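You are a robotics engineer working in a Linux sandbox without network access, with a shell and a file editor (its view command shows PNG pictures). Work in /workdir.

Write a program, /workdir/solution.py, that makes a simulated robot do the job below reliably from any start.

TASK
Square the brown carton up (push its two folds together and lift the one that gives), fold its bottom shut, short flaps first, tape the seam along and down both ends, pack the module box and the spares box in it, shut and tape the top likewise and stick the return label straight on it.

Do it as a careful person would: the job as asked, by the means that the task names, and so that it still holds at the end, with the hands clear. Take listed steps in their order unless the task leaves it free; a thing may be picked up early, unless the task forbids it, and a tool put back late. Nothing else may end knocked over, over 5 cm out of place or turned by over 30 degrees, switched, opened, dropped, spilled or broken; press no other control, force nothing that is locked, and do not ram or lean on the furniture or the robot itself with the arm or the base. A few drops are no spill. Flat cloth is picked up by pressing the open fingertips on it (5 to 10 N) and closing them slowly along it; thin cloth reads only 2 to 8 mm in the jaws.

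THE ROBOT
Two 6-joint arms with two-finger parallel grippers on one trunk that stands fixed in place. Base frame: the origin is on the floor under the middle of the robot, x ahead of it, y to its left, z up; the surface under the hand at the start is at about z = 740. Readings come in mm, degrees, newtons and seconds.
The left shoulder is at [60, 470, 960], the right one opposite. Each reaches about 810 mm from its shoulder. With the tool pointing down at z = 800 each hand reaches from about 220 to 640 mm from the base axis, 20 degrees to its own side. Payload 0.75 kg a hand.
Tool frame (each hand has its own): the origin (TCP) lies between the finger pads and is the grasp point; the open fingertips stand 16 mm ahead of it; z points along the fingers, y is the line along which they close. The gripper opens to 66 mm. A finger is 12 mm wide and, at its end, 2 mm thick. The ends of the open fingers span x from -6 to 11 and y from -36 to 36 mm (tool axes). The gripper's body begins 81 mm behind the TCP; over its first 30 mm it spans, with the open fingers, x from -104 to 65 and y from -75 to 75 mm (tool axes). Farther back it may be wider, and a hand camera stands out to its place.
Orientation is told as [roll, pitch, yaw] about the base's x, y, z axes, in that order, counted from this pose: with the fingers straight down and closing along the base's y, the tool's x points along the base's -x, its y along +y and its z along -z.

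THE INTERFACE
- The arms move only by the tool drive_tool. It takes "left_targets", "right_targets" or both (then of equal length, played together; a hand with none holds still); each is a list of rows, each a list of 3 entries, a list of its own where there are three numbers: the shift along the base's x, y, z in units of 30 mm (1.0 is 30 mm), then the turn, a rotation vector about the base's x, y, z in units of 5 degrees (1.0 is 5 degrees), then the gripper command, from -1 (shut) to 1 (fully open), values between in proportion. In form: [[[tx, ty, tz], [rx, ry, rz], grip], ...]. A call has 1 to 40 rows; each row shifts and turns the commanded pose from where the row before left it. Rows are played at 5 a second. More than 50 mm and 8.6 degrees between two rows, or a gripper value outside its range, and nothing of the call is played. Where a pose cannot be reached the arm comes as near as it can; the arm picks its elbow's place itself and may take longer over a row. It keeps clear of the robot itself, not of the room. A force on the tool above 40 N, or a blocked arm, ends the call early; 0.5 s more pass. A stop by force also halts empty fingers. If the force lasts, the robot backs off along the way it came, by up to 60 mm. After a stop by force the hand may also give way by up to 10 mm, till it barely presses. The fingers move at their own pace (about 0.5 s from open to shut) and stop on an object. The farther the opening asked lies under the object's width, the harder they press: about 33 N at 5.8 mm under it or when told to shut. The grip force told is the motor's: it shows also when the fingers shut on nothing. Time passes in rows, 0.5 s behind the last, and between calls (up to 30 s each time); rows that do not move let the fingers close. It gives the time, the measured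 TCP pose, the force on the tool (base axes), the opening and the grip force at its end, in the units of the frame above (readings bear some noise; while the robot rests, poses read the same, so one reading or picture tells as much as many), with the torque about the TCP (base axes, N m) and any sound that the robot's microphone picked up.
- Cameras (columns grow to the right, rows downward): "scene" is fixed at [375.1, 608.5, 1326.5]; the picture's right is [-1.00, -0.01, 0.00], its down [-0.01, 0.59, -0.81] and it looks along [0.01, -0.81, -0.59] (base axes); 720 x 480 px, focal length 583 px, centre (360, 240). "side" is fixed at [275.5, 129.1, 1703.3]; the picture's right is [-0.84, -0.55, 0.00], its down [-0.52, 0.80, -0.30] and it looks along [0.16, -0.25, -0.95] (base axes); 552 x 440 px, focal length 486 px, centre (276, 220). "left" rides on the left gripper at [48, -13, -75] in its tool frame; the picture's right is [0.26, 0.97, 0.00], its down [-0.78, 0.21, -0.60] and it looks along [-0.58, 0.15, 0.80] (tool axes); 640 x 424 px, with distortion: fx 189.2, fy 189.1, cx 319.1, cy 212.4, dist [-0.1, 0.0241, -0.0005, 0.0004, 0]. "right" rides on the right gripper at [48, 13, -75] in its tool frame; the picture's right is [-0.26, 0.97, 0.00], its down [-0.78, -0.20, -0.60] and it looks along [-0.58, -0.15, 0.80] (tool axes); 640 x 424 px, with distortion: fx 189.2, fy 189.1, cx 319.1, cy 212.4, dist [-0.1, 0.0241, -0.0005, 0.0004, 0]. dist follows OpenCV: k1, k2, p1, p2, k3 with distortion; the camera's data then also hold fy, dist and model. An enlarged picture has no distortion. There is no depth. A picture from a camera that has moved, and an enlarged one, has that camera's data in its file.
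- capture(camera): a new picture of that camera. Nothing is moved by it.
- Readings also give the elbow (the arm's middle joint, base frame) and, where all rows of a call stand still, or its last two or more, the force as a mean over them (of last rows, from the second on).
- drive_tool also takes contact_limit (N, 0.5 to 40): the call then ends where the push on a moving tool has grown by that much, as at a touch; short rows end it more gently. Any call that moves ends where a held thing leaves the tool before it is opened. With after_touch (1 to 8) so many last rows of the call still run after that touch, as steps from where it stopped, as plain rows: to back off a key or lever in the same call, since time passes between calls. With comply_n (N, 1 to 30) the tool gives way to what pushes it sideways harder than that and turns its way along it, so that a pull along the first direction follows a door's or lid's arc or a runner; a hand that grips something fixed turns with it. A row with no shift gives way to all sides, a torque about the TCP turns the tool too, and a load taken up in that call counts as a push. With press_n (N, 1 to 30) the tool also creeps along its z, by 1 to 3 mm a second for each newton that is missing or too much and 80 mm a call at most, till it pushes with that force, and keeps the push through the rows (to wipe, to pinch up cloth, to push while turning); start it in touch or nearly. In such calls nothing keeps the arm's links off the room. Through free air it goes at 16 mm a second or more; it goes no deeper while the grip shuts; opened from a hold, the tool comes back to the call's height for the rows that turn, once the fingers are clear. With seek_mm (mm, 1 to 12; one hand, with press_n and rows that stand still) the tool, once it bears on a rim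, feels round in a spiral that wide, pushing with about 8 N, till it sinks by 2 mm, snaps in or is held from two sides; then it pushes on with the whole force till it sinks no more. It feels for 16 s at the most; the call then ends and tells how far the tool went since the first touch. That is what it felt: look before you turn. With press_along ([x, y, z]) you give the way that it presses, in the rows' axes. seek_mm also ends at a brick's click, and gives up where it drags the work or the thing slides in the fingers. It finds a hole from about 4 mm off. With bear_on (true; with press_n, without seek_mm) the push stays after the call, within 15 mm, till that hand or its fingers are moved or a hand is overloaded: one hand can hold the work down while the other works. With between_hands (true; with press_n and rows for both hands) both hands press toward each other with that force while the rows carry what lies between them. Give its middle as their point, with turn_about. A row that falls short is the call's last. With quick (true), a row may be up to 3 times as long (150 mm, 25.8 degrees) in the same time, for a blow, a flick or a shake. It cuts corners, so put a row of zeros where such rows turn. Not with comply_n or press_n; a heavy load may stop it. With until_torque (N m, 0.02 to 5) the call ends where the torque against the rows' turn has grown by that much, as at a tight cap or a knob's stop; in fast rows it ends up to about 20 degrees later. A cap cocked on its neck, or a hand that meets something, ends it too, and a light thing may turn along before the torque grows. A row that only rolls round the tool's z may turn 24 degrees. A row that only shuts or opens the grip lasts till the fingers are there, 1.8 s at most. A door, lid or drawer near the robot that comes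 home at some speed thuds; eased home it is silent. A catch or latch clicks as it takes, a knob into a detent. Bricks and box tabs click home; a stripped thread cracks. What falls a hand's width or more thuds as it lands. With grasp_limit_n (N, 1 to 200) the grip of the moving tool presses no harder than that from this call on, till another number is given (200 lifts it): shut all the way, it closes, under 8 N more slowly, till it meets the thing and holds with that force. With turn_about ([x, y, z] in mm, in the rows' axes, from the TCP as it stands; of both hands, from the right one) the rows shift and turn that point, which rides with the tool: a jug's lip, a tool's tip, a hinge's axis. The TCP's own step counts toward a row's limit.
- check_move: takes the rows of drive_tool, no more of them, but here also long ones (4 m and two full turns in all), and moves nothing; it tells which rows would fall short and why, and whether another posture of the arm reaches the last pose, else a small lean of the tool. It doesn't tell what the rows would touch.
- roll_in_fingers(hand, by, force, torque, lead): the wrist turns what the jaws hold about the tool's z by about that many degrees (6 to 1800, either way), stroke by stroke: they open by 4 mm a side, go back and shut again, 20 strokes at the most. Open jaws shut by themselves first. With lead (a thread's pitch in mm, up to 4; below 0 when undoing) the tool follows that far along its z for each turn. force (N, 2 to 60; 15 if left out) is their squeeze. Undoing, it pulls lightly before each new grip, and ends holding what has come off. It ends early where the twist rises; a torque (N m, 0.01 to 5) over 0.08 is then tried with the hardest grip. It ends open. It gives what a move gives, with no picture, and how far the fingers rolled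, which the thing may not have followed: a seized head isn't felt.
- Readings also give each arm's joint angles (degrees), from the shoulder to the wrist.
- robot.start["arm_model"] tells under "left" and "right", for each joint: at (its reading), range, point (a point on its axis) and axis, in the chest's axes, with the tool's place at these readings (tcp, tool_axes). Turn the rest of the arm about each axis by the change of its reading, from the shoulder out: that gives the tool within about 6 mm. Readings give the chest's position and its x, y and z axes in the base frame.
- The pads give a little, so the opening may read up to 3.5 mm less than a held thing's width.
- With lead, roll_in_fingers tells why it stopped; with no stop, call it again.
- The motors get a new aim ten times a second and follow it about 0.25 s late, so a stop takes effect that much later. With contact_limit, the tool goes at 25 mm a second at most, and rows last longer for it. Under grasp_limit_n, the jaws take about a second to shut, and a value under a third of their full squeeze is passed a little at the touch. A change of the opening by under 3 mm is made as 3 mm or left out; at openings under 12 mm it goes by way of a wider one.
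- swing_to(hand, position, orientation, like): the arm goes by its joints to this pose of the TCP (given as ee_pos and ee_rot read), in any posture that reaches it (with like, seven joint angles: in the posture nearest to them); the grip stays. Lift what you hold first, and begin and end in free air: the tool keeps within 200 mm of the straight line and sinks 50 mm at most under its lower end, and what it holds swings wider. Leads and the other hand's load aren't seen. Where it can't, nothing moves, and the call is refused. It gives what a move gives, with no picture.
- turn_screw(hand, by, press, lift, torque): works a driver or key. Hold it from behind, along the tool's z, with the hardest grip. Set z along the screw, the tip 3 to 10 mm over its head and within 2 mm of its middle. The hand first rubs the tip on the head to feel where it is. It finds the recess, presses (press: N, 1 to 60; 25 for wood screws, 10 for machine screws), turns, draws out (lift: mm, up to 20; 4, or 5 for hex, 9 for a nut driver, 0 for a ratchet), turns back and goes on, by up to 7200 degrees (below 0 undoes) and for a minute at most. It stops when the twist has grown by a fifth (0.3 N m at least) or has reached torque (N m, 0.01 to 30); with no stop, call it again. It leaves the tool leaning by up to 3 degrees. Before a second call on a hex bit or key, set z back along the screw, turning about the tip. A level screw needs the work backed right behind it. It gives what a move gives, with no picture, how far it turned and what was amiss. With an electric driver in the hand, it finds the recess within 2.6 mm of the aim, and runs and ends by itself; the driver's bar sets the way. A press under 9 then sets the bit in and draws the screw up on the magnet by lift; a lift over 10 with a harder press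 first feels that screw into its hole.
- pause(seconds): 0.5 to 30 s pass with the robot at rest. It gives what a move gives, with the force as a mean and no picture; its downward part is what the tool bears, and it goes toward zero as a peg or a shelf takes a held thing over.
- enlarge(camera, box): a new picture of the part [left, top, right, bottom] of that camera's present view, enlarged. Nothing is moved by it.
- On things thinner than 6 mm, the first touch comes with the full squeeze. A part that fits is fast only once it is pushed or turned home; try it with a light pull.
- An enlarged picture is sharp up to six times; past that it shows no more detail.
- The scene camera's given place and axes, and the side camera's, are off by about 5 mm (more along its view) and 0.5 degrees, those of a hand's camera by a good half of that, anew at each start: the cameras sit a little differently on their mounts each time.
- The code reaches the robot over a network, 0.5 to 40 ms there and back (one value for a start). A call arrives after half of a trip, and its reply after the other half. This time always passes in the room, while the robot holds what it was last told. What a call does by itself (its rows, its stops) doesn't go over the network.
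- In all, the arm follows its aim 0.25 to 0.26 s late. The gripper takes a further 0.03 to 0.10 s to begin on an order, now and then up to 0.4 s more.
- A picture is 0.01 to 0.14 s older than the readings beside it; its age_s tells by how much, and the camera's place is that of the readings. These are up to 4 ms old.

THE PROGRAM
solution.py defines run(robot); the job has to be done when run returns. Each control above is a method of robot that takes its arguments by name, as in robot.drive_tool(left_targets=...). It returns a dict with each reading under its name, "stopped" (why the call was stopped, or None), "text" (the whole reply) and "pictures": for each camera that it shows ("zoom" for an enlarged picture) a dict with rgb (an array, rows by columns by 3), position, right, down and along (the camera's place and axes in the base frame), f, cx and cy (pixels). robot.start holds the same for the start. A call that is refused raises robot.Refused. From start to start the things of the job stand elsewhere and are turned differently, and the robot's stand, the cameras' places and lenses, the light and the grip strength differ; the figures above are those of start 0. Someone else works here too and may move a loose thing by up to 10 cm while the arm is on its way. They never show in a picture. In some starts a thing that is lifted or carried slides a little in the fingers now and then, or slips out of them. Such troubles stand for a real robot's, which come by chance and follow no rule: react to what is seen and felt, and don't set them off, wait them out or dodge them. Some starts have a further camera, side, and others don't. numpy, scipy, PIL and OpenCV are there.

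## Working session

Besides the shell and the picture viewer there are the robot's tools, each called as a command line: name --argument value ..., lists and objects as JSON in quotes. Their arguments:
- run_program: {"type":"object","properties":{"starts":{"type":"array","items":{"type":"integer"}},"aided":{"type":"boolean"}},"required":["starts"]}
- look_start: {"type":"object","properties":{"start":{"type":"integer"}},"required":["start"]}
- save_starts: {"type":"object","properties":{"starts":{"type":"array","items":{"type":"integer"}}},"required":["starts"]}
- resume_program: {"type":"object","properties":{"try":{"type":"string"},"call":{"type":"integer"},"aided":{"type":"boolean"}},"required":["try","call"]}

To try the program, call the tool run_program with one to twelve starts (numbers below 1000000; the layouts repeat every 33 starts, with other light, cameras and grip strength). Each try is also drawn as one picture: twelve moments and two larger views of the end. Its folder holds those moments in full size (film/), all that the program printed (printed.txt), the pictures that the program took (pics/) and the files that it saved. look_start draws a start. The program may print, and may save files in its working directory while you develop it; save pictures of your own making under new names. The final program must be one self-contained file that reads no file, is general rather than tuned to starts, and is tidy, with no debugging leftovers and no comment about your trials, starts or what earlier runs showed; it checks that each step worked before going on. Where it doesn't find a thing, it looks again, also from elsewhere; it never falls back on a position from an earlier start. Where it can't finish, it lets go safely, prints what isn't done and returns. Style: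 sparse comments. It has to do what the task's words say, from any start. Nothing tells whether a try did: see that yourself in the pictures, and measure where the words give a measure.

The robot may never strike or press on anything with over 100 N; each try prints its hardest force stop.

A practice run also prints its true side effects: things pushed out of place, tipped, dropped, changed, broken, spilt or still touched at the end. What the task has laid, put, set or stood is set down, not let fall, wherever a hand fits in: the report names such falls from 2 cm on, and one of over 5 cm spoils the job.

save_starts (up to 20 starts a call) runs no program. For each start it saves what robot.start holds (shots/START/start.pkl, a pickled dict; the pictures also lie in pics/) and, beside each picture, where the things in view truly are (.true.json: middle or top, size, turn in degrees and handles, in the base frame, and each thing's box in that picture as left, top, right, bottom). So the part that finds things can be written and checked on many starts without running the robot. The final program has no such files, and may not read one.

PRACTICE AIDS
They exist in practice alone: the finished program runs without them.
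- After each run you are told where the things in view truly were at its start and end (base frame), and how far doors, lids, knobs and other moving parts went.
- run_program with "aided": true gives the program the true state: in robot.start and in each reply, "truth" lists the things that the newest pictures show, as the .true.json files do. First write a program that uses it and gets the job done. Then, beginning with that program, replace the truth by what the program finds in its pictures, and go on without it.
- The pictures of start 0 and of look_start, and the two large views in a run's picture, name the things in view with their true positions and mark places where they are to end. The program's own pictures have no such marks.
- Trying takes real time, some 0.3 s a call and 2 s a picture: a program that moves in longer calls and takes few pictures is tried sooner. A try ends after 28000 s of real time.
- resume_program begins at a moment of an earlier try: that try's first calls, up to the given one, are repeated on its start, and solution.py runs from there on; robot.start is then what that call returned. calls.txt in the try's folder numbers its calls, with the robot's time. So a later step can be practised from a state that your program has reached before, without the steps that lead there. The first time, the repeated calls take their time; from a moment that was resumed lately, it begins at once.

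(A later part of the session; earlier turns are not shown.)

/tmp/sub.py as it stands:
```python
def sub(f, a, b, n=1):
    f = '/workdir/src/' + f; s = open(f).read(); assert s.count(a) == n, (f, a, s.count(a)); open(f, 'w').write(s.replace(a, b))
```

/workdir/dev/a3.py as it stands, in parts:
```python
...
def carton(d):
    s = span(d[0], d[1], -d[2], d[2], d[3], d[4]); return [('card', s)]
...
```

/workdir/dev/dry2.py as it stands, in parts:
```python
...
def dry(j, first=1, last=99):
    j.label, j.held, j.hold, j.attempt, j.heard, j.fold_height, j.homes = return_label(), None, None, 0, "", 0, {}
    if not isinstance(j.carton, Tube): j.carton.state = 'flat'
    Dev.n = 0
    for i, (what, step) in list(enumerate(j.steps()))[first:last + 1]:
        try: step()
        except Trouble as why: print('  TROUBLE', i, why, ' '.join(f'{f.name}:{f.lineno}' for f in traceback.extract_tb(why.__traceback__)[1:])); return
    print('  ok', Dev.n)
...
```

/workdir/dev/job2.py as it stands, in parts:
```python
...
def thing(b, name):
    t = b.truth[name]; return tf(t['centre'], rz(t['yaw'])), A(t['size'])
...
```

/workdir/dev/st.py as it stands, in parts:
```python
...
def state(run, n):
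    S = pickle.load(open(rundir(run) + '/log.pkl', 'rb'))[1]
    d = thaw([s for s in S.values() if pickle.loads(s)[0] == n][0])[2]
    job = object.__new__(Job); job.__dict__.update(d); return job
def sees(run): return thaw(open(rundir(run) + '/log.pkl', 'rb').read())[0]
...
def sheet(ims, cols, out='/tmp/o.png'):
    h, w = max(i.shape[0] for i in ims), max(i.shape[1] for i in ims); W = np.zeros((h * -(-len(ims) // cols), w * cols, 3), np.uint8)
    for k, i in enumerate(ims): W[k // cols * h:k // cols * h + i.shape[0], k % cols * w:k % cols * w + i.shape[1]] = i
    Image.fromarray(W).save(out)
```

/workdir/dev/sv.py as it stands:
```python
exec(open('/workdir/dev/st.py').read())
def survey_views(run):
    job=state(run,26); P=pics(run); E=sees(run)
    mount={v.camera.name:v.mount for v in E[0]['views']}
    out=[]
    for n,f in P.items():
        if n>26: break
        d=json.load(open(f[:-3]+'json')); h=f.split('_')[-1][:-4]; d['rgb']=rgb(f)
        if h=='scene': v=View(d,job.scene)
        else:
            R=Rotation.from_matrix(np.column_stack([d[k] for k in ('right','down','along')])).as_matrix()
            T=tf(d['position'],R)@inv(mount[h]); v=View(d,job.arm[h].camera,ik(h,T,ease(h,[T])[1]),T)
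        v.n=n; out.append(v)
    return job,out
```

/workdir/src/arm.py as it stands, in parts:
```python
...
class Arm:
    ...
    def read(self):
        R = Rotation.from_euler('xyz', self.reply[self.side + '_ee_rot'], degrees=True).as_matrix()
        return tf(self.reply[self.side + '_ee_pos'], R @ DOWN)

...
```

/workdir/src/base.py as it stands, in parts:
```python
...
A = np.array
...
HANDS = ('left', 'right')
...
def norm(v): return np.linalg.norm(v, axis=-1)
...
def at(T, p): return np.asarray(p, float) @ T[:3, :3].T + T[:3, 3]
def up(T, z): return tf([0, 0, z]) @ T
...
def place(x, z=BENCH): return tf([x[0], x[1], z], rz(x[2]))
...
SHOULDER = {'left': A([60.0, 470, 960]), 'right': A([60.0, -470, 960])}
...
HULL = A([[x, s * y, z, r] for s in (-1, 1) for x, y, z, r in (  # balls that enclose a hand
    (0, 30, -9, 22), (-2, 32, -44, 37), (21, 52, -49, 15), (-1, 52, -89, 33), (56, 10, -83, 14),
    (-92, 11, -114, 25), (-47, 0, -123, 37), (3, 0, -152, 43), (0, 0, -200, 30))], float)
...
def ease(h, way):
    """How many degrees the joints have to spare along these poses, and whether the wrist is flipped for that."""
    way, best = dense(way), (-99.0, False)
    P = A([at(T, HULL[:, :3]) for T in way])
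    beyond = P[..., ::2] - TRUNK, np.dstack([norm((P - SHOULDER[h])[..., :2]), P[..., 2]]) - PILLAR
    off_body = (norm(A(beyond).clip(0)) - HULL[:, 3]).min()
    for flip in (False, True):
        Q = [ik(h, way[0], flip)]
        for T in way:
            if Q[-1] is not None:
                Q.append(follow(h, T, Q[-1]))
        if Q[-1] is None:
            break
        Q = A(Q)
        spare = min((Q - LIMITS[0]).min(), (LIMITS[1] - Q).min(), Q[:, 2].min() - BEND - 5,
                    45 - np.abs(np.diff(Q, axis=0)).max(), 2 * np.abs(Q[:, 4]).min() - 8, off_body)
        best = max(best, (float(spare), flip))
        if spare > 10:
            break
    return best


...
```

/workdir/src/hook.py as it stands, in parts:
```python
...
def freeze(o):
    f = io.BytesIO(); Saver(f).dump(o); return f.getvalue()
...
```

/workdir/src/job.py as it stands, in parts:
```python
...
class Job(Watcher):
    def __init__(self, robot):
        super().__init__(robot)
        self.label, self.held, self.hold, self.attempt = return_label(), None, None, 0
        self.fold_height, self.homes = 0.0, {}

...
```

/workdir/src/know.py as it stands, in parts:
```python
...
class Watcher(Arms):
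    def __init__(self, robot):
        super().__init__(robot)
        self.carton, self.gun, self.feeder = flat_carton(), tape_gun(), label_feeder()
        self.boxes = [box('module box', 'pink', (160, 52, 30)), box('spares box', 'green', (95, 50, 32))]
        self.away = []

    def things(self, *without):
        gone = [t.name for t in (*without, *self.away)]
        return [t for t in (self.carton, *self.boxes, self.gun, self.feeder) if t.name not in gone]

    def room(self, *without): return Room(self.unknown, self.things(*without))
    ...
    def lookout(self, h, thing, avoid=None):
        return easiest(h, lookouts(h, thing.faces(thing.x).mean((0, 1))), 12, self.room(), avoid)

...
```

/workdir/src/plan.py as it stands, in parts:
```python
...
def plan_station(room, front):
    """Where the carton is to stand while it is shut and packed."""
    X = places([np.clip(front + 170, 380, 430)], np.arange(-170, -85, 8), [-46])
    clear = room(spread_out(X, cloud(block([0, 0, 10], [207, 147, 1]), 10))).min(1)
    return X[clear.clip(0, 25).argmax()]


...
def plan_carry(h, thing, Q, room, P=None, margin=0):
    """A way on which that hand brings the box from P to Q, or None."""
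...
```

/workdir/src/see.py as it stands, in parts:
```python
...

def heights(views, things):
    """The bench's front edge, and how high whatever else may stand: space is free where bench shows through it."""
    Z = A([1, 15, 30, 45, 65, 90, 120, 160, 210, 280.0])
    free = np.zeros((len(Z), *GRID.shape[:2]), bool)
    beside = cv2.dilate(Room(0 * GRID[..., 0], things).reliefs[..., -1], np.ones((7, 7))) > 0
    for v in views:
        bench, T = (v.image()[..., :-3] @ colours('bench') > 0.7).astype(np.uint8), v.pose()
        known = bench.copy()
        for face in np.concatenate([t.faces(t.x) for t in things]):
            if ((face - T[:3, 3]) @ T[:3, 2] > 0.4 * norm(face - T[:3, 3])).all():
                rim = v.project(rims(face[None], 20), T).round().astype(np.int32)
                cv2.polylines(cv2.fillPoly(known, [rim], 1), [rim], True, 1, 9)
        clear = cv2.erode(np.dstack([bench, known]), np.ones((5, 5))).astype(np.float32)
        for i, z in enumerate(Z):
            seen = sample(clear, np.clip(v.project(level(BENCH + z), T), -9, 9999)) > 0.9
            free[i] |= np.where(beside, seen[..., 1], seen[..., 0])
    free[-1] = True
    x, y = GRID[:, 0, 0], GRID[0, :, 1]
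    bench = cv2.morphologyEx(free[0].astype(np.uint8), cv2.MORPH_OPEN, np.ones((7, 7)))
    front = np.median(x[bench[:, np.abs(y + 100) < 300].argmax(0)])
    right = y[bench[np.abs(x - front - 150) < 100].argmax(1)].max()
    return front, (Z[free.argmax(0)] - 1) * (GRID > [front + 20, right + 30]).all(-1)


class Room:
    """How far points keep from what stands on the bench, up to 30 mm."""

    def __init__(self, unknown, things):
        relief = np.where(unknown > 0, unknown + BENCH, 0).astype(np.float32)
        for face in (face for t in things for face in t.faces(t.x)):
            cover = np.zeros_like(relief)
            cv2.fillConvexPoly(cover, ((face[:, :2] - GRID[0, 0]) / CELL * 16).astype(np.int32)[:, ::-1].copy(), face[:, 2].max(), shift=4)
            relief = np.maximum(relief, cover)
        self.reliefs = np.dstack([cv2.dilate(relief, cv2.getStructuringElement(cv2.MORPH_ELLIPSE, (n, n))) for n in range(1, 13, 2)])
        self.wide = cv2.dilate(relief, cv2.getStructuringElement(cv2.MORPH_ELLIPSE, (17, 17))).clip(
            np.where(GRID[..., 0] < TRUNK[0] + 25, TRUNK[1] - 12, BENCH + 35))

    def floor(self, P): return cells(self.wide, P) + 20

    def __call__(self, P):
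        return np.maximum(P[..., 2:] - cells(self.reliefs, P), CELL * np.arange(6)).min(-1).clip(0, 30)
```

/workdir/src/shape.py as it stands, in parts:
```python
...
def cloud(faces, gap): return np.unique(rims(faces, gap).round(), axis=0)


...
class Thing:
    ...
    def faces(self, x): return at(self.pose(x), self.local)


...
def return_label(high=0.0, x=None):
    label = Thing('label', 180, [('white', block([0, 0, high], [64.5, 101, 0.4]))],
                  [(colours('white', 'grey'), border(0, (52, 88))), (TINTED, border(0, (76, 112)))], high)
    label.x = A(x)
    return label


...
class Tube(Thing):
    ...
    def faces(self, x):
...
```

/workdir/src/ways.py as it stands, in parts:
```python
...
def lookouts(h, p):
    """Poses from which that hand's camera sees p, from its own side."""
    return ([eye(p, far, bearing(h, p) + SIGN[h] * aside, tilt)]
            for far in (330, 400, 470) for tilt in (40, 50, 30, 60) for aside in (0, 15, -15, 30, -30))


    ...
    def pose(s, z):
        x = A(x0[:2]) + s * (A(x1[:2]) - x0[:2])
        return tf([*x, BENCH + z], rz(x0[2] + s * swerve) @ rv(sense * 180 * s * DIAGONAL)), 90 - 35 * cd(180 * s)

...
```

View /tmp/o.png

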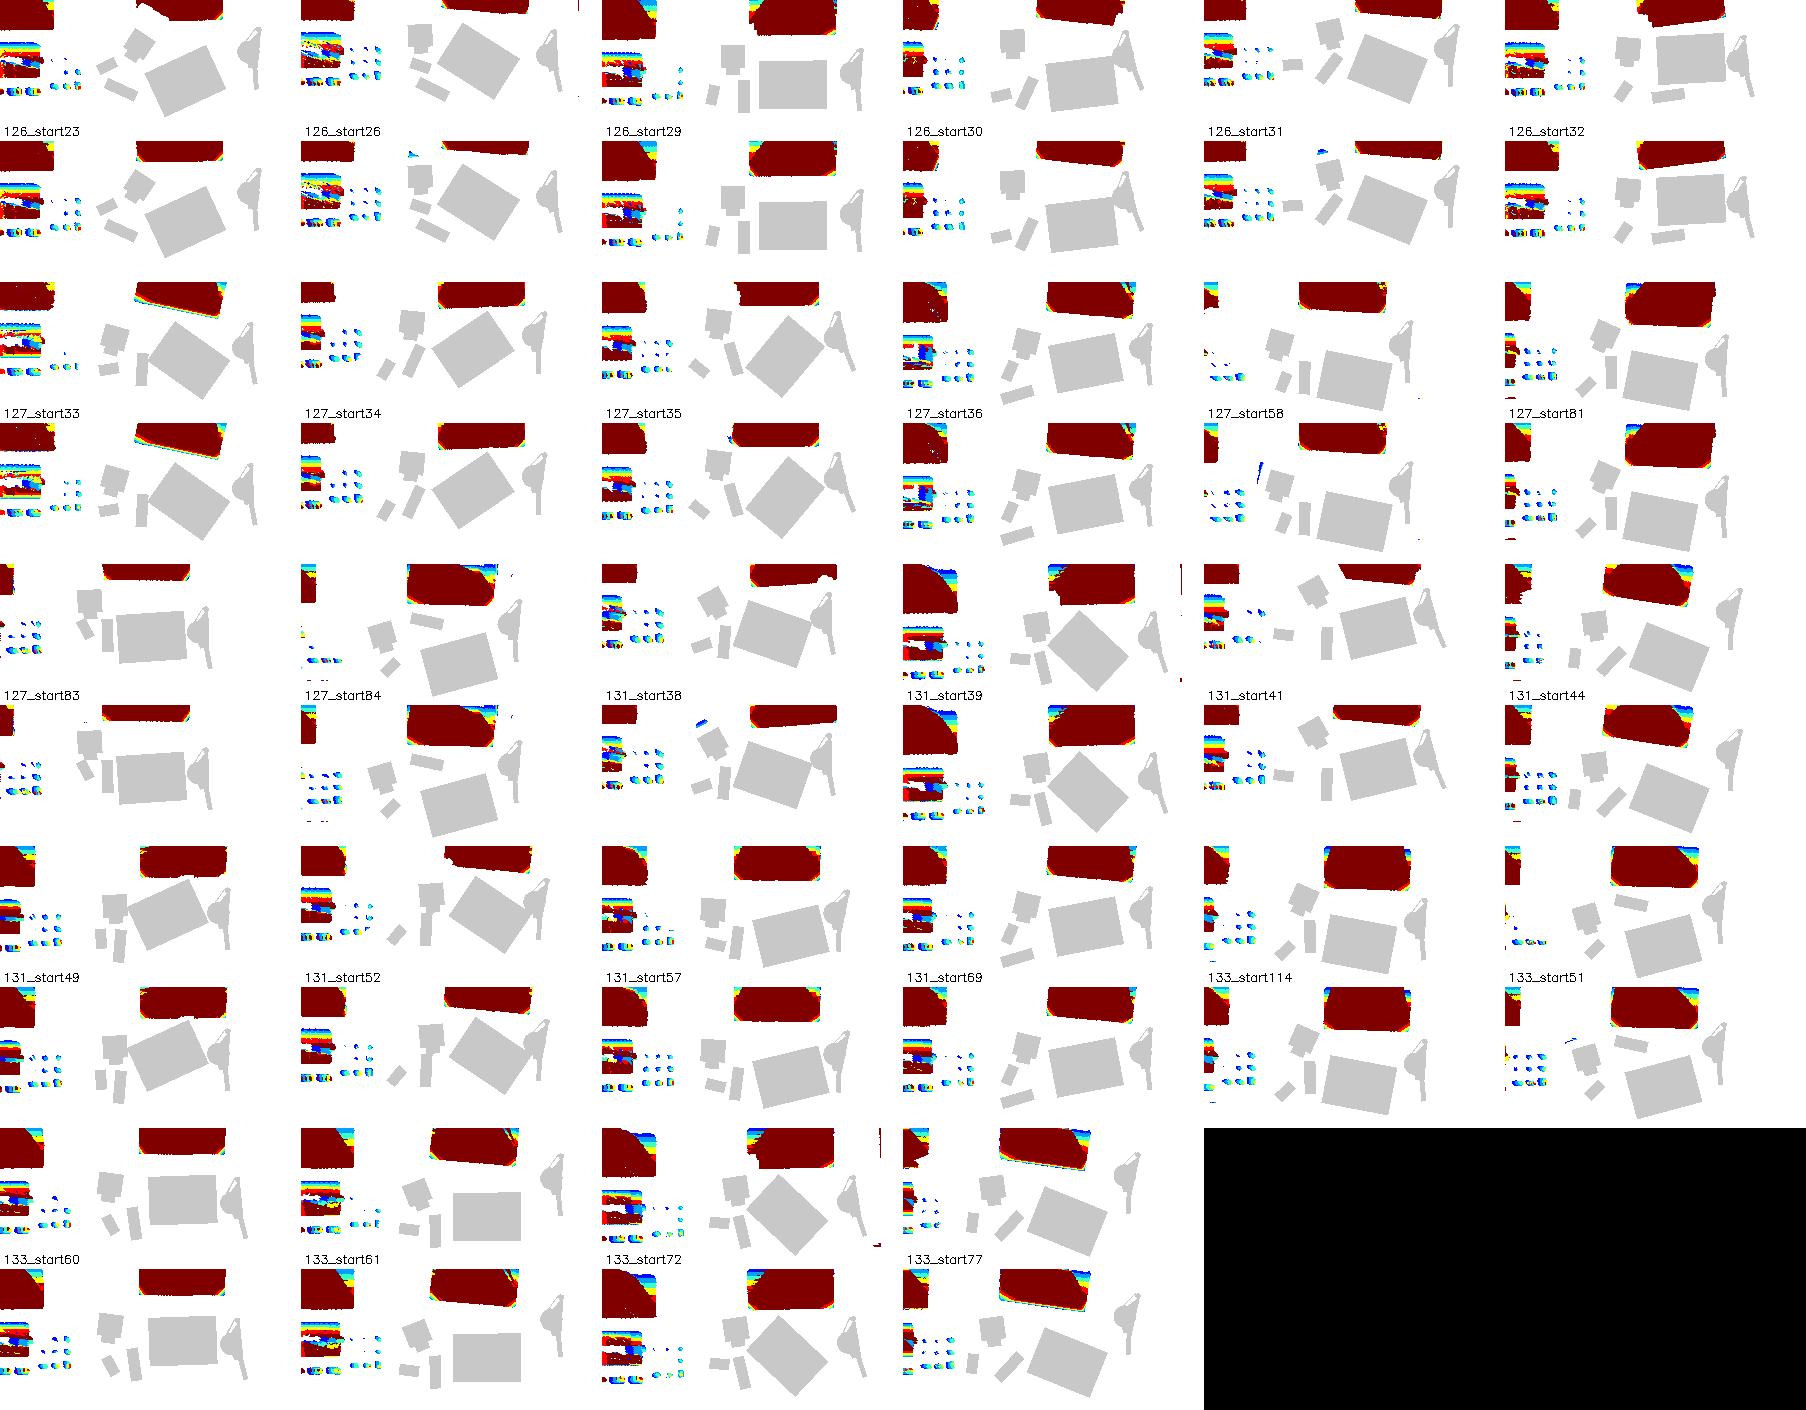

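```bash
cd /workdir; cat > /tmp/a.py <<'E'
exec(open('/workdir/dev/sv.py').read())
from multiprocessing import Pool
src=open('src/see.py').read(); src=src[src.index('def heights'):src.index('class Room')]
variants_={}
for z in (11,13,15,17):
    exec(src.replace('def heights',f'def h{z}').replace('[1, 15,',f'[1, {z},').replace('free[-1] = True','free[-1] = True; free[0] &= free[1]')); variants_[z]=globals()[f'h{z}']
variants_[0]=heights
def one(run):
    job,V=survey_views(run)
    pts={(k,*map(float,np.round(A(v['centre'])/5)*5)) for e in sees(run) for k,v in e['now'].items() if not any(w in k for w in ('carton','box','label','gun','dot'))}
    out={}
    for z,f in variants_.items():
        U=f(V,job.things())[1]; D=Room(U,[]); out[z]=(int(sum(D(A([[x,y,745]]))[0]>10 for k,x,y,_ in pts)),int((U>0).sum()))
    print(run,out,{p[3] for p in pts if 'foot' in p[0]},flush=True)
runs=sorted(r.split('/')[-1] for r in glob.glob('runs/133_*')+glob.glob('runs/126_*'))
with Pool(2) as p: p.map(one,runs)
E
time python3 /tmp/a.py
```

```text
126_start23 {11: (0, 5653), 13: (1, 5728), 15: (1, 5793), 17: (1, 5853), 0: (1, 5213)} {750.0}
126_start29 {11: (0, 7353), 13: (0, 7411), 15: (0, 7459), 17: (0, 7545), 0: (3, 6862)} {750.0}
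126_start26 {11: (0, 4508), 13: (0, 4592), 15: (0, 4693), 17: (0, 4760), 0: (1, 3938)} {750.0}
126_start30 {11: (0, 4483), 13: (0, 4570), 15: (0, 4632), 17: (0, 4694), 0: (1, 4091)} {750.0}
126_start31 {11: (1, 4153), 13: (1, 4241), 15: (0, 4312), 17: (0, 4398), 0: (2, 3719)} {750.0}
133_start114 {11: (0, 5806), 13: (0, 5874), 15: (1, 5943), 17: (1, 6022), 0: (3, 5408)} {750.0}
126_start32 {11: (2, 5897), 13: (2, 5998), 15: (1, 6066), 17: (1, 6110), 0: (2, 5438)} {750.0}
133_start51 {11: (0, 4963), 13: (0, 5041), 15: (0, 5111), 17: (0, 5183), 0: (0, 4549)} {750.0}
133_start60 {11: (0, 5895), 13: (0, 5959), 15: (0, 6022), 17: (0, 6109), 0: (1, 5435)} {750.0}
133_start72 {11: (0, 8002), 13: (0, 8074), 15: (0, 8129), 17: (0, 8176), 0: (3, 7612)} {750.0}
133_start61 {11: (2, 7328), 13: (0, 7387), 15: (0, 7482), 17: (1, 7550), 0: (4, 6876)} {750.0}
133_start77 {11: (0, 5353), 13: (0, 5393), 15: (0, 5429), 17: (0, 5459), 0: (2, 5039)} {750.0}
real	0m41.477s
user	1m10.472s
sys	0m2.004s
```

```bash
cd /workdir; cat dev/dry2.py; cd src; PYTHONPATH=/tmp python3 - <<'E'
from sub import sub
sub('see.py',"    free[-1] = True\n","    free[0] &= free[1]  # shiny parts mirror the bench in their sides\n    free[-1] = True\n")
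sub('base.py',"    off_body = (norm(A(beyond).clip(0)) - HULL[:, 3]).min()\n","    off_body = (np.minimum(norm(A(beyond).clip(0)), norm(P - SHOULDER[h]) - 85) - HULL[:, 3]).min()\n")
sub('know.py',"lookouts(h, thing.faces(thing.x).mean((0, 1))), 12, self.room(), avoid)","lookouts(h, thing.faces(thing.x).mean((0, 1))), 12 + 3 * self.attempt, self.room(), avoid)")
sub('know.py',"        self.away = []\n","        self.away, self.attempt = [], 0\n")
sub('job.py',"        self.label, self.held, self.hold, self.attempt = return_label(), None, None, 0\n","        self.label, self.held, self.hold = return_label(), None, None\n")
E
```

```text
# dry run of the steps from a saved state: reach, limits and plain errors only
exec(open('/workdir/dev/st.py').read())
Arms.call = lambda self, name, **k: (setattr(Dev, 'n', Dev.n + 1), name == 'swing_to' and print('  hop', k['hand'], A(k['position']).round()), dict(stopped=None, text='', heard='rip'))[2]
Arms.listen = lambda self: 'rip'
Arms.look = lambda self, h: type("V", (), dict(shows=lambda s, P: np.zeros((1, 1, 10))))()
Arm.joints = lambda self: self.q - self.offset
Arm.force = lambda self: [0, 0, 0]
Arms.feel = lambda self, h: BENCH + 1.5
def width(self):
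    names = [f.name for f in traceback.extract_stack()]
    if self.grip > -1: return 33 * (1 + self.grip)
    return 49 if 'carry' in names else 21 if 'grasp' in names or 'put_back' in names else 2.5
Arm.width = width
def loc(self, t, views, within=0): t.match, t.score = 1, 100; return True
Watcher.locate = loc; Watcher.likeliest = _likeliest
Watcher.in_hand = lambda self, h, t, g, *c: (setattr(t, "match", 1), g)[1]
_drag = Job.drag
def drag(self, x): print('  drag', x); _drag(self, x)
Job.drag = drag
_carry = Job.carry
def carry(self, h, thing, Q, target=None): print('  carry', h, thing.name, Q[:2, 3].round()); _carry(self, h, thing, Q, target)
Job.carry = carry
_travel = Arms.travel
def travel(self, paths):
    g = self.apart(**paths)
    if g < 45: print('  gap', int(g), list(paths), 'now', int(self.apart()), [f.name for f in traceback.extract_stack()][-5:-2])
    _travel(self, paths)
Arms.travel = travel
say = lambda *a: None; keep = lambda j: None
def dry(j, first=1, last=99):
    j.label, j.held, j.hold, j.attempt, j.heard, j.fold_height, j.homes = return_label(), None, None, 0, "", 0, {}
    if not isinstance(j.carton, Tube): j.carton.state = 'flat'
    Dev.n = 0
    for i, (what, step) in list(enumerate(j.steps()))[first:last + 1]:
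        try: step()
        except Trouble as why: print('  TROUBLE', i, why, ' '.join(f'{f.name}:{f.lineno}' for f in traceback.extract_tb(why.__traceback__)[1:])); return
    print('  ok', Dev.n)
if __name__ == '__main__':
    for r in sys.argv[1:]:
        print(r); t0 = time.time()
        if r.isdigit():
            j = state('096_start0', 26); X, _, j.front, j.unknown = pickle.load(open(f'/tmp/cal{r}.pkl', 'rb')); j.unknown[:, GRID[0, :, 1] < -500] = 0
            for th, x in zip(j.things(), X): th.x = x
        else: j = state(r, sorted(pickle.loads(s)[0] for s in pickle.load(open(rundir(r) + '/log.pkl', 'rb'))[1].values())[1])
        j.away = []; j.station = plan_station(j.room(j.carton, *j.boxes), j.front); print('  station', j.station); dry(j)
```

```bash
cd /workdir; python3 - <<'E'
s=open('dev/dry2.py').read()
s=s.replace("exec(open('/workdir/dev/st.py').read())","exec(open('/workdir/dev/sv.py').read())")
s=s.replace("        j.away = []; j.station","        try: j2, V = survey_views(r); j.front, j.unknown = heights(V, j2.things())\n        except Exception as e: print('  old map')\n        j.away = []; j.attempt = 0; j.station")
open('dev/dry2.py','w').write(s)
E
sed -i 's/^27$/133_start60/; s/^28$/133_start61/; s/131_start39/133_start72/' /tmp/lay.txt; tr ' ' '\n' < /tmp/lay.txt | sed 's/^27$/133_start60/; s/^28$/133_start61/' | grep . > /tmp/l2; cp /tmp/l2 /tmp/lay.txt; wc -l /tmp/lay.txt
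(head -17 /tmp/lay.txt | xargs python3 dev/dry2.py > /tmp/d1.txt 2>&1 &  tail -n +18 /tmp/lay.txt | xargs python3 dev/dry2.py > /tmp/d2.txt 2>&1; wait); cat /tmp/d1.txt /tmp/d2.txt | grep -v "hop\|station\|carry right.*\[3[0-9][0-9]\. -1" | tr '\n' ' ' | sed 's/ \([0-9]*_start\)/\n\1/g; s/  */ /g'
```

```text
33 /tmp/lay.txt
127_start33 carry left module box [280. 255.] gap 41 ['right', 'left'] now 100 ['clear_away', 'park', 'find'] drag [ 390. -180. -100.] gap 19 ['left'] now 19 ['dry', 'seal', 'take_long_flap'] gap 34 ['right'] now 50 ['seal', 'fold_long_flaps', 'stand_by'] carry left module box [280. -15.] gap 41 ['left', 'right'] now 100 ['carry', 'grasp', 'approach'] carry right module box [ 420. -170.] carry left spares box [280. 0.] carry right spares box [ 420. -170.] gap 14 ['left'] now 19 ['dry', 'seal', 'take_long_flap'] gap 36 ['right'] now 50 ['seal', 'fold_long_flaps', 'stand_by'] ok 383
127_start34 drag [ 380. -100. -75.] gap 22 ['left'] now 22 ['dry', 'seal', 'take_long_flap'] gap 37 ['right'] now 52 ['seal', 'fold_long_flaps', 'stand_by'] carry left module box [325. 30.] gap 43 ['left', 'right'] now 100 ['carry', 'grasp', 'approach'] carry right module box [ 430. -170.] carry left spares box [340. 0.] carry right spares box [ 430. -170.] gap 43 ['right', 'left'] now 100 ['carry', 'grasp', 'approach'] gap 17 ['left'] now 22 ['dry', 'seal', 'take_long_flap'] gap 37 ['right'] now 52 ['seal', 'fold_long_flaps', 'stand_by'] ok 369
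127_start35 carry left module box [405. 105.] drag [ 360. -140. -75.] gap 20 ['left'] now 21 ['dry', 'seal', 'take_long_flap'] gap 35 ['right'] now 49 ['seal', 'fold_long_flaps', 'stand_by'] carry left module box [285. 15.] carry right module box [ 410. -170.] carry left spares box [300. -15.] carry right spares box [ 410. -170.] gap 14 ['left'] now 20 ['dry', 'seal', 'take_long_flap'] gap 36 ['right'] now 49 ['seal', 'fold_long_flaps', 'stand_by'] ok 378
131_start69 carry left module box [280. 270.] gap 35 ['right'] now 100 ['carry', 'grasp', 'approach'] drag [ 370. -190. -85.] gap 17 ['left'] now 18 ['dry', 'seal', 'take_long_flap'] gap 37 ['right'] now 51 ['seal', 'fold_long_flaps', 'stand_by'] carry left module box [280. 15.] carry right module box [ 380. -170.] carry left spares box [280. 15.] carry right spares box [ 380. -170.] gap 16 ['left'] now 18 ['dry', 'seal', 'take_long_flap'] gap 38 ['right'] now 51 ['seal', 'fold_long_flaps', 'stand_by'] ok 377
109_start4 carry left module box [350. 90.] drag [ 360. -190. -75.] gap 16 ['left'] now 17 ['dry', 'seal', 'take_long_flap'] gap 33 ['right'] now 47 ['seal', 'fold_long_flaps', 'stand_by'] carry left module box [290. 15.] carry right module box [ 380. -170.] gap 42 ['right', 'left'] now 100 ['carry', 'grasp', 'approach'] carry left spares box [290. 0.] gap 44 ['left', 'right'] now 100 ['carry', 'grasp', 'approach'] gap 37 ['left'] now 48 ['pack', 'park', 'find'] carry right spares box [ 380. -170.] gap 42 ['right', 'left'] now 100 ['carry', 'grasp', 'approach'] gap 13 ['left'] now 17 ['dry', 'seal', 'take_long_flap'] gap 34 ['right'] now 47 ['seal', 'fold_long_flaps', 'stand_by'] ok 376
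131_start38 carry left module box [510. 255.] drag [400. -40. -80.] gap 22 ['left'] now 22 ['dry', 'seal', 'take_long_flap'] gap 38 ['right'] now 53 ['seal', 'fold_long_flaps', 'stand_by'] carry left module box [330. 30.] carry right module box [ 430. -170.] carry left spares box [330. 15.] carry right spares box [ 430. -170.] gap 18 ['left'] now 22 ['dry', 'seal', 'take_long_flap'] gap 35 ['right'] now 53 ['seal', 'fold_long_flaps', 'stand_by'] ok 390
133_start72 carry left module box [415. 195.] drag [ 320. -210. -90.] gap 20 ['left'] now 22 ['dry', 'seal', 'take_long_flap'] gap 37 ['right'] now 53 ['seal', 'fold_long_flaps', 'stand_by'] carry left module box [280. 0.] gap 38 ['left'] now 59 ['pack', 'park', 'find'] carry right module box [ 380. -170.] carry right spares box [ 380. -170.] gap 20 ['left'] now 22 ['dry', 'seal', 'take_long_flap'] gap 40 ['right'] now 53 ['seal', 'fold_long_flaps', 'stand_by'] ok 366
108_start7 carry left module box [470. 180.] gap 44 ['right', 'left'] now 100 ['clear_away', 'park', 'find'] drag [ 420. -140. -90.] gap 21 ['left'] now 21 ['dry', 'seal', 'take_long_flap'] gap 38 ['right'] now 52 ['seal', 'fold_long_flaps', 'stand_by'] gap 40 ['right', 'left'] now 100 ['dry', 'seal', 'put_back'] carry left module box [320. 15.] carry right module box [ 430. -170.] carry left spares box [320. 0.] carry right spares box [ 430. -170.] gap 15 ['left'] now 21 ['dry', 'seal', 'take_long_flap'] gap 37 ['right'] now 52 ['seal', 'fold_long_flaps', 'stand_by'] ok 386
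131_start41 carry left module box [520. 195.] drag [440. -70. -85.] gap 44 ['right'] now 44 ['dry', 'stand', 'find'] gap 12 ['left'] now 12 ['dry', 'seal', 'take_long_flap'] gap 34 ['right'] now 48 ['seal', 'fold_long_flaps', 'stand_by'] carry left module box [325. 30.] carry right module box [ 430. -170.] carry left spares box [325. 15.] carry right spares box [ 430. -170.] gap 6 ['left'] now 12 ['dry', 'seal', 'take_long_flap'] gap 31 ['right'] now 48 ['seal', 'fold_long_flaps', 'stand_by'] gap 41 ['left'] now 100 ['dry', 'peel', 'approach'] ok 390
109_start9 carry left spares box [305. 150.] drag [ 380. -150. -105.] gap 14 ['left'] now 15 ['dry', 'seal', 'take_long_flap'] gap 31 ['right'] now 49 ['seal', 'fold_long_flaps', 'stand_by'] carry left module box [275. -15.] carry right module box [ 415. -170.] gap 42 ['right', 'left'] now 100 ['carry', 'grasp', 'approach'] carry left spares box [290. -15.] carry right spares box [ 415. -170.] gap 12 ['left'] now 15 ['dry', 'seal', 'take_long_flap'] gap 33 ['right'] now 49 ['seal', 'fold_long_flaps', 'stand_by'] ok 389
108_start10 carry left module box [370. 300.] gap 39 ['right'] now 100 ['carry', 'grasp', 'approach'] drag [ 450. -130. -85.] gap 15 ['left'] now 15 ['dry', 'seal', 'take_long_flap'] gap 33 ['right'] now 47 ['seal', 'fold_long_flaps', 'stand_by'] carry left module box [370. 60.] carry right module box [ 430. -170.] gap 40 ['right', 'left'] now 100 ['carry', 'grasp', 'approach'] carry left spares box [385. 30.] carry right spares box [ 430. -170.] gap 8 ['left'] now 15 ['dry', 'seal', 'take_long_flap'] gap 31 ['right'] now 47 ['seal', 'fold_long_flaps', 'stand_by'] gap 40 ['right', 'left'] now 100 ['dry', 'seal', 'put_back'] ok 393
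131_start44 drag [ 410. -100. -110.] gap 19 ['left'] now 20 ['dry', 'seal', 'take_long_flap'] gap 38 ['right'] now 52 ['seal', 'fold_long_flaps', 'stand_by'] carry left module box [285. 0.] carry right module box [ 380. -170.] carry left spares box [285. 15.] carry right spares box [ 380. -170.] gap 18 ['left'] now 20 ['dry', 'seal', 'take_long_flap'] gap 40 ['right'] now 52 ['seal', 'fold_long_flaps', 'stand_by'] ok 360
109_start12 carry left module box [450. 195.] gap 44 ['right', 'left'] now 100 ['clear_away', 'park', 'find'] carry left spares box [375. 120.] drag [ 380. -120. -75.] gap 19 ['left'] now 19 ['dry', 'seal', 'take_long_flap'] gap 37 ['right'] now 52 ['seal', 'fold_long_flaps', 'stand_by'] TROUBLE 6 there is no place for the module box <lambda>:585 pack:496 park:95 plan_parking:151
114_start13 old map gap 1 ['right'] now 100 ['seal', 'fold_long_flaps', 'fold_long_flap'] gap 5 ['left'] now 5 ['seal', 'fold_long_flaps', 'fold_long_flap'] gap 1 ['right'] now 4 ['seal', 'fold_long_flaps', 'stand_by'] gap 1 ['right'] now 82 ['take_gun', 'grasp', 'approach'] carry left module box [285. 15.] gap 43 ['right'] now 59 ['pack', 'park', 'find'] carry right module box [ 380. -170.] carry left spares box [285. 0.] gap 41 ['left', 'right'] now 100 ['carry', 'grasp', 'approach'] gap 41 ['left'] now 49 ['pack', 'park', 'find'] carry right spares box [ 380. -170.] gap 15 ['left'] now 16 ['dry', 'seal', 'take_long_flap'] gap 37 ['right'] now 50 ['seal', 'fold_long_flaps', 'stand_by'] ok 301
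122_start47 carry left module box [525. 330.] drag [ 400. -100. -90.] gap 16 ['left'] now 17 ['dry', 'seal', 'take_long_flap'] gap 32 ['right'] now 49 ['seal', 'fold_long_flaps', 'stand_by'] carry left module box [285. 0.] carry right module box [ 410. -170.] carry left spares box [285. 0.] carry right spares box [ 410. -170.] gap 13 ['left'] now 17 ['dry', 'seal', 'take_long_flap'] gap 34 ['right'] now 49 ['seal', 'fold_long_flaps', 'stand_by'] ok 378
127_start81 carry left module box [425. 330.] carry left spares box [275. 375.] drag [370. 50. -70.] gap 16 ['left'] now 17 ['dry', 'seal', 'take_long_flap'] gap 40 ['right'] now 53 ['seal', 'fold_long_flaps', 'stand_by'] carry left module box [275. 15.] gap 36 ['left'] now 51 ['pack', 'park', 'find'] carry right module box [ 380. -146.] carry left spares box [275. 15.] gap 43 ['right'] now 62 ['pack', 'park', 'find'] carry right spares box [ 380. -146.] gap 15 ['left'] now 17 ['dry', 'seal', 'take_long_flap'] gap 41 ['right'] now 53 ['seal', 'fold_long_flaps', 'stand_by'] ok 408
131_start49 carry left module box [300. 300.] drag [ 320. -100. -90.] gap 16 ['left'] now 17 ['dry', 'seal', 'take_long_flap'] gap 37 ['right'] now 51 ['seal', 'fold_long_flaps', 'stand_by'] carry left module box [285. 15.] carry right module box [ 380. -170.] carry left spares box [285. 15.] gap 20 ['left'] now 51 ['pack', 'park', 'find'] carry right spares box [ 380. -170.] gap 16 ['left'] now 17 ['dry', 'seal', 'take_long_flap'] gap 38 ['right'] now 51 ['seal', 'fold_long_flaps', 'stand_by'] ok 378
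127_start83 carry left module box [440. 375.] drag [380. 60. -90.] gap 21 ['left'] now 21 ['dry', 'seal', 'take_long_flap'] gap 37 ['right'] now 44 ['seal', 'fold_long_flaps', 'stand_by'] carry left module box [290. 75.] gap 37 ['left'] now 65 ['pack', 'park', 'find'] carry right module box [415. -90.] carry left spares box [290. 45.] carry right spares box [415. -90.] gap 20 ['left'] now 21 ['dry', 'seal', 'take_long_flap'] gap 39 ['right'] now 44 ['seal', 'fold_long_flaps', 'stand_by'] ok 390
127_start84 carry left module box [530. 180.] drag [ 370. -50. -105.] gap 15 ['left'] now 16 ['dry', 'seal', 'take_long_flap'] gap 36 ['right'] now 50 ['seal', 'fold_long_flaps', 'stand_by'] carry left module box [290. 15.] carry right module box [ 380. -170.] carry left spares box [290. 15.] carry right spares box [ 380. -170.] gap 14 ['left'] now 16 ['dry', 'seal', 'take_long_flap'] gap 37 ['right'] now 49 ['seal', 'fold_long_flaps', 'stand_by'] gap 42 ['left', 'right'] now 100 ['dry', 'peel', 'approach'] ok 387
131_start52 carry left module box [320. 120.] gap 40 ['right', 'left'] now 92 ['clear_away', 'park', 'find'] drag [ 370. -200. -105.] gap 16 ['left'] now 18 ['dry', 'seal', 'take_long_flap'] gap 29 ['right'] now 48 ['seal', 'fold_long_flaps', 'stand_by'] carry left module box [320. 0.] gap 24 ['left'] now 58 ['pack', 'park', 'find'] carry right module box [ 415. -170.] carry left spares box [290. -30.] gap 43 ['left'] now 84 ['pack', 'park', 'find'] carry right spares box [ 415. -170.] gap 43 ['right', 'left'] now 100 ['carry', 'grasp', 'approach'] gap 13 ['left'] now 18 ['dry', 'seal', 'take_long_flap'] gap 33 ['right'] now 48 ['seal', 'fold_long_flaps', 'stand_by'] ok 383
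122_start53 carry left module box [315. 180.] drag [ 400. -110. -110.] gap 16 ['left'] now 17 ['dry', 'seal', 'take_long_flap'] gap 32 ['right'] now 47 ['seal', 'fold_long_flaps', 'stand_by'] carry left module box [285. 15.] gap 39 ['left'] now 50 ['pack', 'park', 'find'] carry right module box [ 380. -170.] carry left spares box [285. 0.] carry right spares box [ 380. -170.] gap 13 ['left'] now 17 ['dry', 'seal', 'take_long_flap'] gap 35 ['right'] now 47 ['seal', 'fold_long_flaps', 'stand_by'] ok 382
115_start21 carry left module box [320. 225.] gap 42 ['right', 'left'] now 100 ['clear_away', 'park', 'find'] drag [ 390. -80. -110.] gap 18 ['left'] now 20 ['dry', 'seal', 'take_long_flap'] gap 35 ['right'] now 55 ['seal', 'fold_long_flaps', 'stand_by'] carry left module box [320. 0.] gap 42 ['left', 'right'] now 100 ['carry', 'grasp', 'approach'] gap 39 ['left'] now 55 ['pack', 'park', 'find'] carry right module box [ 415. -170.] carry left spares box [290. 15.] carry right spares box [ 415. -170.] gap 18 ['left'] now 20 ['dry', 'seal', 'take_long_flap'] gap 37 ['right'] now 55 ['seal', 'fold_long_flaps', 'stand_by'] ok 380
122_start22 carry left module box [285. 270.] carry left spares box [330. 195.] drag [ 370. -90. -105.] gap 16 ['left'] now 17 ['dry', 'seal', 'take_long_flap'] gap 33 ['right'] now 49 ['seal', 'fold_long_flaps', 'stand_by'] carry left module box [285. 15.] gap 41 ['left', 'right'] now 100 ['carry', 'grasp', 'approach'] gap 41 ['left'] now 83 ['pack', 'park', 'find'] carry right module box [ 380. -170.] carry left spares box [285. 15.] gap 38 ['left'] now 55 ['pack', 'park', 'find'] carry right spares box [ 380. -170.] gap 43 ['right', 'left'] now 100 ['carry', 'grasp', 'approach'] gap 14 ['left'] now 17 ['dry', 'seal', 'take_long_flap'] gap 36 ['right']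 now 49 ['seal', 'fold_long_flaps', 'stand_by'] ok 403
126_start23 carry left module box [365. 120.] drag [ 370. -160. -75.] gap 16 ['left'] now 19 ['dry', 'seal', 'take_long_flap'] gap 30 ['right'] now 50 ['seal', 'fold_long_flaps', 'stand_by'] carry left module box [290. 15.] carry right module box [ 415. -170.] carry left spares box [290. -30.] carry right spares box [ 415. -170.] gap 15 ['left'] now 19 ['dry', 'seal', 'take_long_flap'] gap 33 ['right'] now 51 ['seal', 'fold_long_flaps', 'stand_by'] ok 377
131_start57 carry left module box [275. 270.] carry left spares box [275. 150.] drag [ 370. -150. -95.] gap 15 ['left'] now 16 ['dry', 'seal', 'take_long_flap'] gap 35 ['right'] now 50 ['seal', 'fold_long_flaps', 'stand_by'] carry left module box [290. 15.] carry right module box [ 380. -170.] carry left spares box [290. 15.] carry right spares box [ 380. -170.] gap 14 ['left'] now 16 ['dry', 'seal', 'take_long_flap'] gap 36 ['right'] now 50 ['seal', 'fold_long_flaps', 'stand_by'] gap 43 ['right', 'left'] now 98 ['dry', 'seal', 'put_back'] ok 395
127_start58 carry left module box [290. 420.] drag [ 370. 10. -105.] gap 19 ['left'] now 19 ['dry', 'seal', 'take_long_flap'] gap 39 ['right'] now 48 ['seal', 'fold_long_flaps', 'stand_by'] carry left module box [275. 30.] carry right module box [ 380. -122.] gap 41 ['right', 'left'] now 100 ['carry', 'grasp', 'approach'] carry left spares box [275. 30.] carry right spares box [ 380. -122.] gap 42 ['right', 'left'] now 100 ['carry', 'grasp', 'approach'] gap 18 ['left'] now 19 ['dry', 'seal', 'take_long_flap'] gap 41 ['right'] now 48 ['seal', 'fold_long_flaps', 'stand_by'] ok 379
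126_start26 carry left module box [370. 195.] carry left spares box [460. 120.] gap 42 ['right', 'left'] now 84 ['clear_away', 'park', 'find'] drag [ 470. -120. -65.] gap 16 ['left'] now 17 ['dry', 'seal', 'take_long_flap'] gap 35 ['right'] now 48 ['seal', 'fold_long_flaps', 'stand_by'] carry left module box [325. 30.] carry right module box [ 430. -170.] carry left spares box [340. 0.] gap 43 ['left'] now 62 ['pack', 'park', 'find'] carry right spares box [ 430. -170.] gap 43 ['right', 'left'] now 100 ['carry', 'grasp', 'approach'] gap 10 ['left'] now 17 ['dry', 'seal', 'take_long_flap'] gap 32 ['right'] now 48 ['seal', 'fold_long_flaps', 'stand_by'] ok 402
133_start60 carry left module box [300. 255.] drag [ 380. -130. -100.] gap 41 ['right', 'left'] now 100 ['dry', 'stand', 'approach'] gap 20 ['left'] now 23 ['dry', 'seal', 'take_long_flap'] gap 34 ['right'] now 49 ['seal', 'fold_long_flaps', 'stand_by'] carry left module box [285. 15.] carry right module box [ 380. -170.] carry left spares box [285. 0.] gap 44 ['left'] now 44 ['pack', 'park', 'find'] carry right spares box [ 380. -170.] gap 19 ['left'] now 23 ['dry', 'seal', 'take_long_flap'] gap 38 ['right'] now 49 ['seal', 'fold_long_flaps', 'stand_by'] ok 381
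133_start61 carry left module box [530. 270.] gap 40 ['left', 'right'] now 100 ['carry', 'grasp', 'approach'] drag [ 360. -170. -75.] gap 19 ['left'] now 20 ['dry', 'seal', 'take_long_flap'] gap 34 ['right'] now 47 ['seal', 'fold_long_flaps', 'stand_by'] carry left module box [290. 15.] carry right module box [ 380. -170.] gap 43 ['right', 'left'] now 100 ['carry', 'grasp', 'approach'] carry left spares box [290. 15.] carry right spares box [ 380. -170.] gap 15 ['left'] now 20 ['dry', 'seal', 'take_long_flap'] gap 35 ['right'] now 47 ['seal', 'fold_long_flaps', 'stand_by'] gap 37 ['right'] now 62 ['stick', 'lay_label', 'approach'] ok 383
126_start29 carry left module box [455. 195.] drag [ 370. -220. -90.] gap 15 ['left'] now 16 ['dry', 'seal', 'take_long_flap'] gap 36 ['right'] now 50 ['seal', 'fold_long_flaps', 'stand_by'] carry left module box [290. 15.] carry right module box [ 380. -170.] carry left spares box [290. 15.] carry right spares box [ 380. -170.] gap 13 ['left'] now 16 ['dry', 'seal', 'take_long_flap'] gap 37 ['right'] now 50 ['seal', 'fold_long_flaps', 'stand_by'] ok 377
126_start30 carry left module box [425. 240.] drag [ 370. -120. -100.] gap 16 ['left'] now 17 ['dry', 'seal', 'take_long_flap'] gap 24 ['right'] now 41 ['seal', 'fold_long_flaps', 'stand_by'] carry left module box [305. 0.] carry right module box [ 415. -170.] carry left spares box [290. 0.] carry right spares box [ 415. -170.] gap 5 ['left'] now 17 ['dry', 'seal', 'take_long_flap'] gap 27 ['right'] now 41 ['seal', 'fold_long_flaps', 'stand_by'] ok 386
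126_start31 carry left module box [400. 165.] drag [ 410. -180. -100.] gap 18 ['left'] now 19 ['dry', 'seal', 'take_long_flap'] gap 34 ['right'] now 47 ['seal', 'fold_long_flaps', 'stand_by'] carry left module box [325. 30.] carry right module box [ 430. -170.] carry left spares box [325. 15.] carry right spares box [ 430. -170.] gap 12 ['left'] now 19 ['dry', 'seal', 'take_long_flap'] gap 33 ['right'] now 48 ['seal', 'fold_long_flaps', 'stand_by'] gap 40 ['right', 'left'] now 100 ['dry', 'seal', 'put_back'] ok 385
126_start32 carry left module box [390. 210.] gap 42 ['right', 'left'] now 100 ['clear_away', 'park', 'find'] drag [ 360. -180. -75.] gap 14 ['left'] now 16 ['dry', 'seal', 'take_long_flap'] gap 30 ['right'] now 49 ['seal', 'fold_long_flaps', 'stand_by'] carry left module box [270. -15.] gap 42 ['left', 'right'] now 100 ['carry', 'grasp', 'approach'] carry right module box [ 410. -170.] gap 42 ['right', 'left'] now 100 ['carry', 'grasp', 'approach'] carry left spares box [285. 15.] carry right spares box [ 410. -170.] gap 14 ['left'] now 17 ['dry', 'seal', 'take_long_flap'] gap 33 ['right'] now 49 ['seal', 'fold_long_flaps', 'stand_by'] ok 374 
```

```bash
cd /workdir; cat > /tmp/a.py <<'E'
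__name__='x'
exec(open('/workdir/dev/dry2.py').read())
r='109_start12'
j=state(r,26); j2,V=survey_views(r); old=j.unknown; j.front,j.unknown=heights(V,j2.things()); j.away=[]; j.attempt=0; j.station=plan_station(j.room(j.carton,*j.boxes),j.front)
_p=print; print=lambda *a:None
dry(j,1,5); print=_p
print([(t.name,t.x) for t in j.things()], j.front)
ims=[]
for M in (old,j.unknown):
    im=cv2.applyColorMap(np.clip(M*2.5,0,255).astype(np.uint8),cv2.COLORMAP_JET)[...,::-1].copy(); im[M==0]=255
    im[(Room(0*M,j.things()).reliefs[...,0]>0)&(M==0)]=200
    ims.append(cv2.resize(im[::-1,::-1],None,fx=2,fy=2,interpolation=0))
sheet(ims,2)
pickle.dump(freeze({k:v for k,v in j.__dict__.items()}),open('/tmp/j12.pkl','wb'))
thing=j.boxes[0]; Q=up(j.carton.pose(),7); room=j.room(thing)
for h in HANDS: print(h, plan_carry(h,thing,thing.pose(),room) is not None)
for x in ([285,15,135],[285,0,135],[300,15,135]):
    print(x, plan_carry('right',thing,Q,room,place(x)) is not None, plan_carry('left',thing,place(x),room) is not None, room(at(place(x),cloud(thing.local,15))).min())
E
python3 /tmp/a.py
```

```text
[('carton', array([ 430., -170.,  -46.,   90.,  -27.,    0.,  -27.,    0.])), ('module box', array([450. , 195. , 157.5])), ('spares box', array([375., 120., -45.])), ('tape gun', array([ 521.6, -516.2,   21.2])), ('label feeder', array([551.6,  44.3, -95.3]))] 300.0
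left True
right False
[285, 15, 135] True True 30.0
[285, 0, 135] True True 30.0
[300, 15, 135] True True 30.0
```

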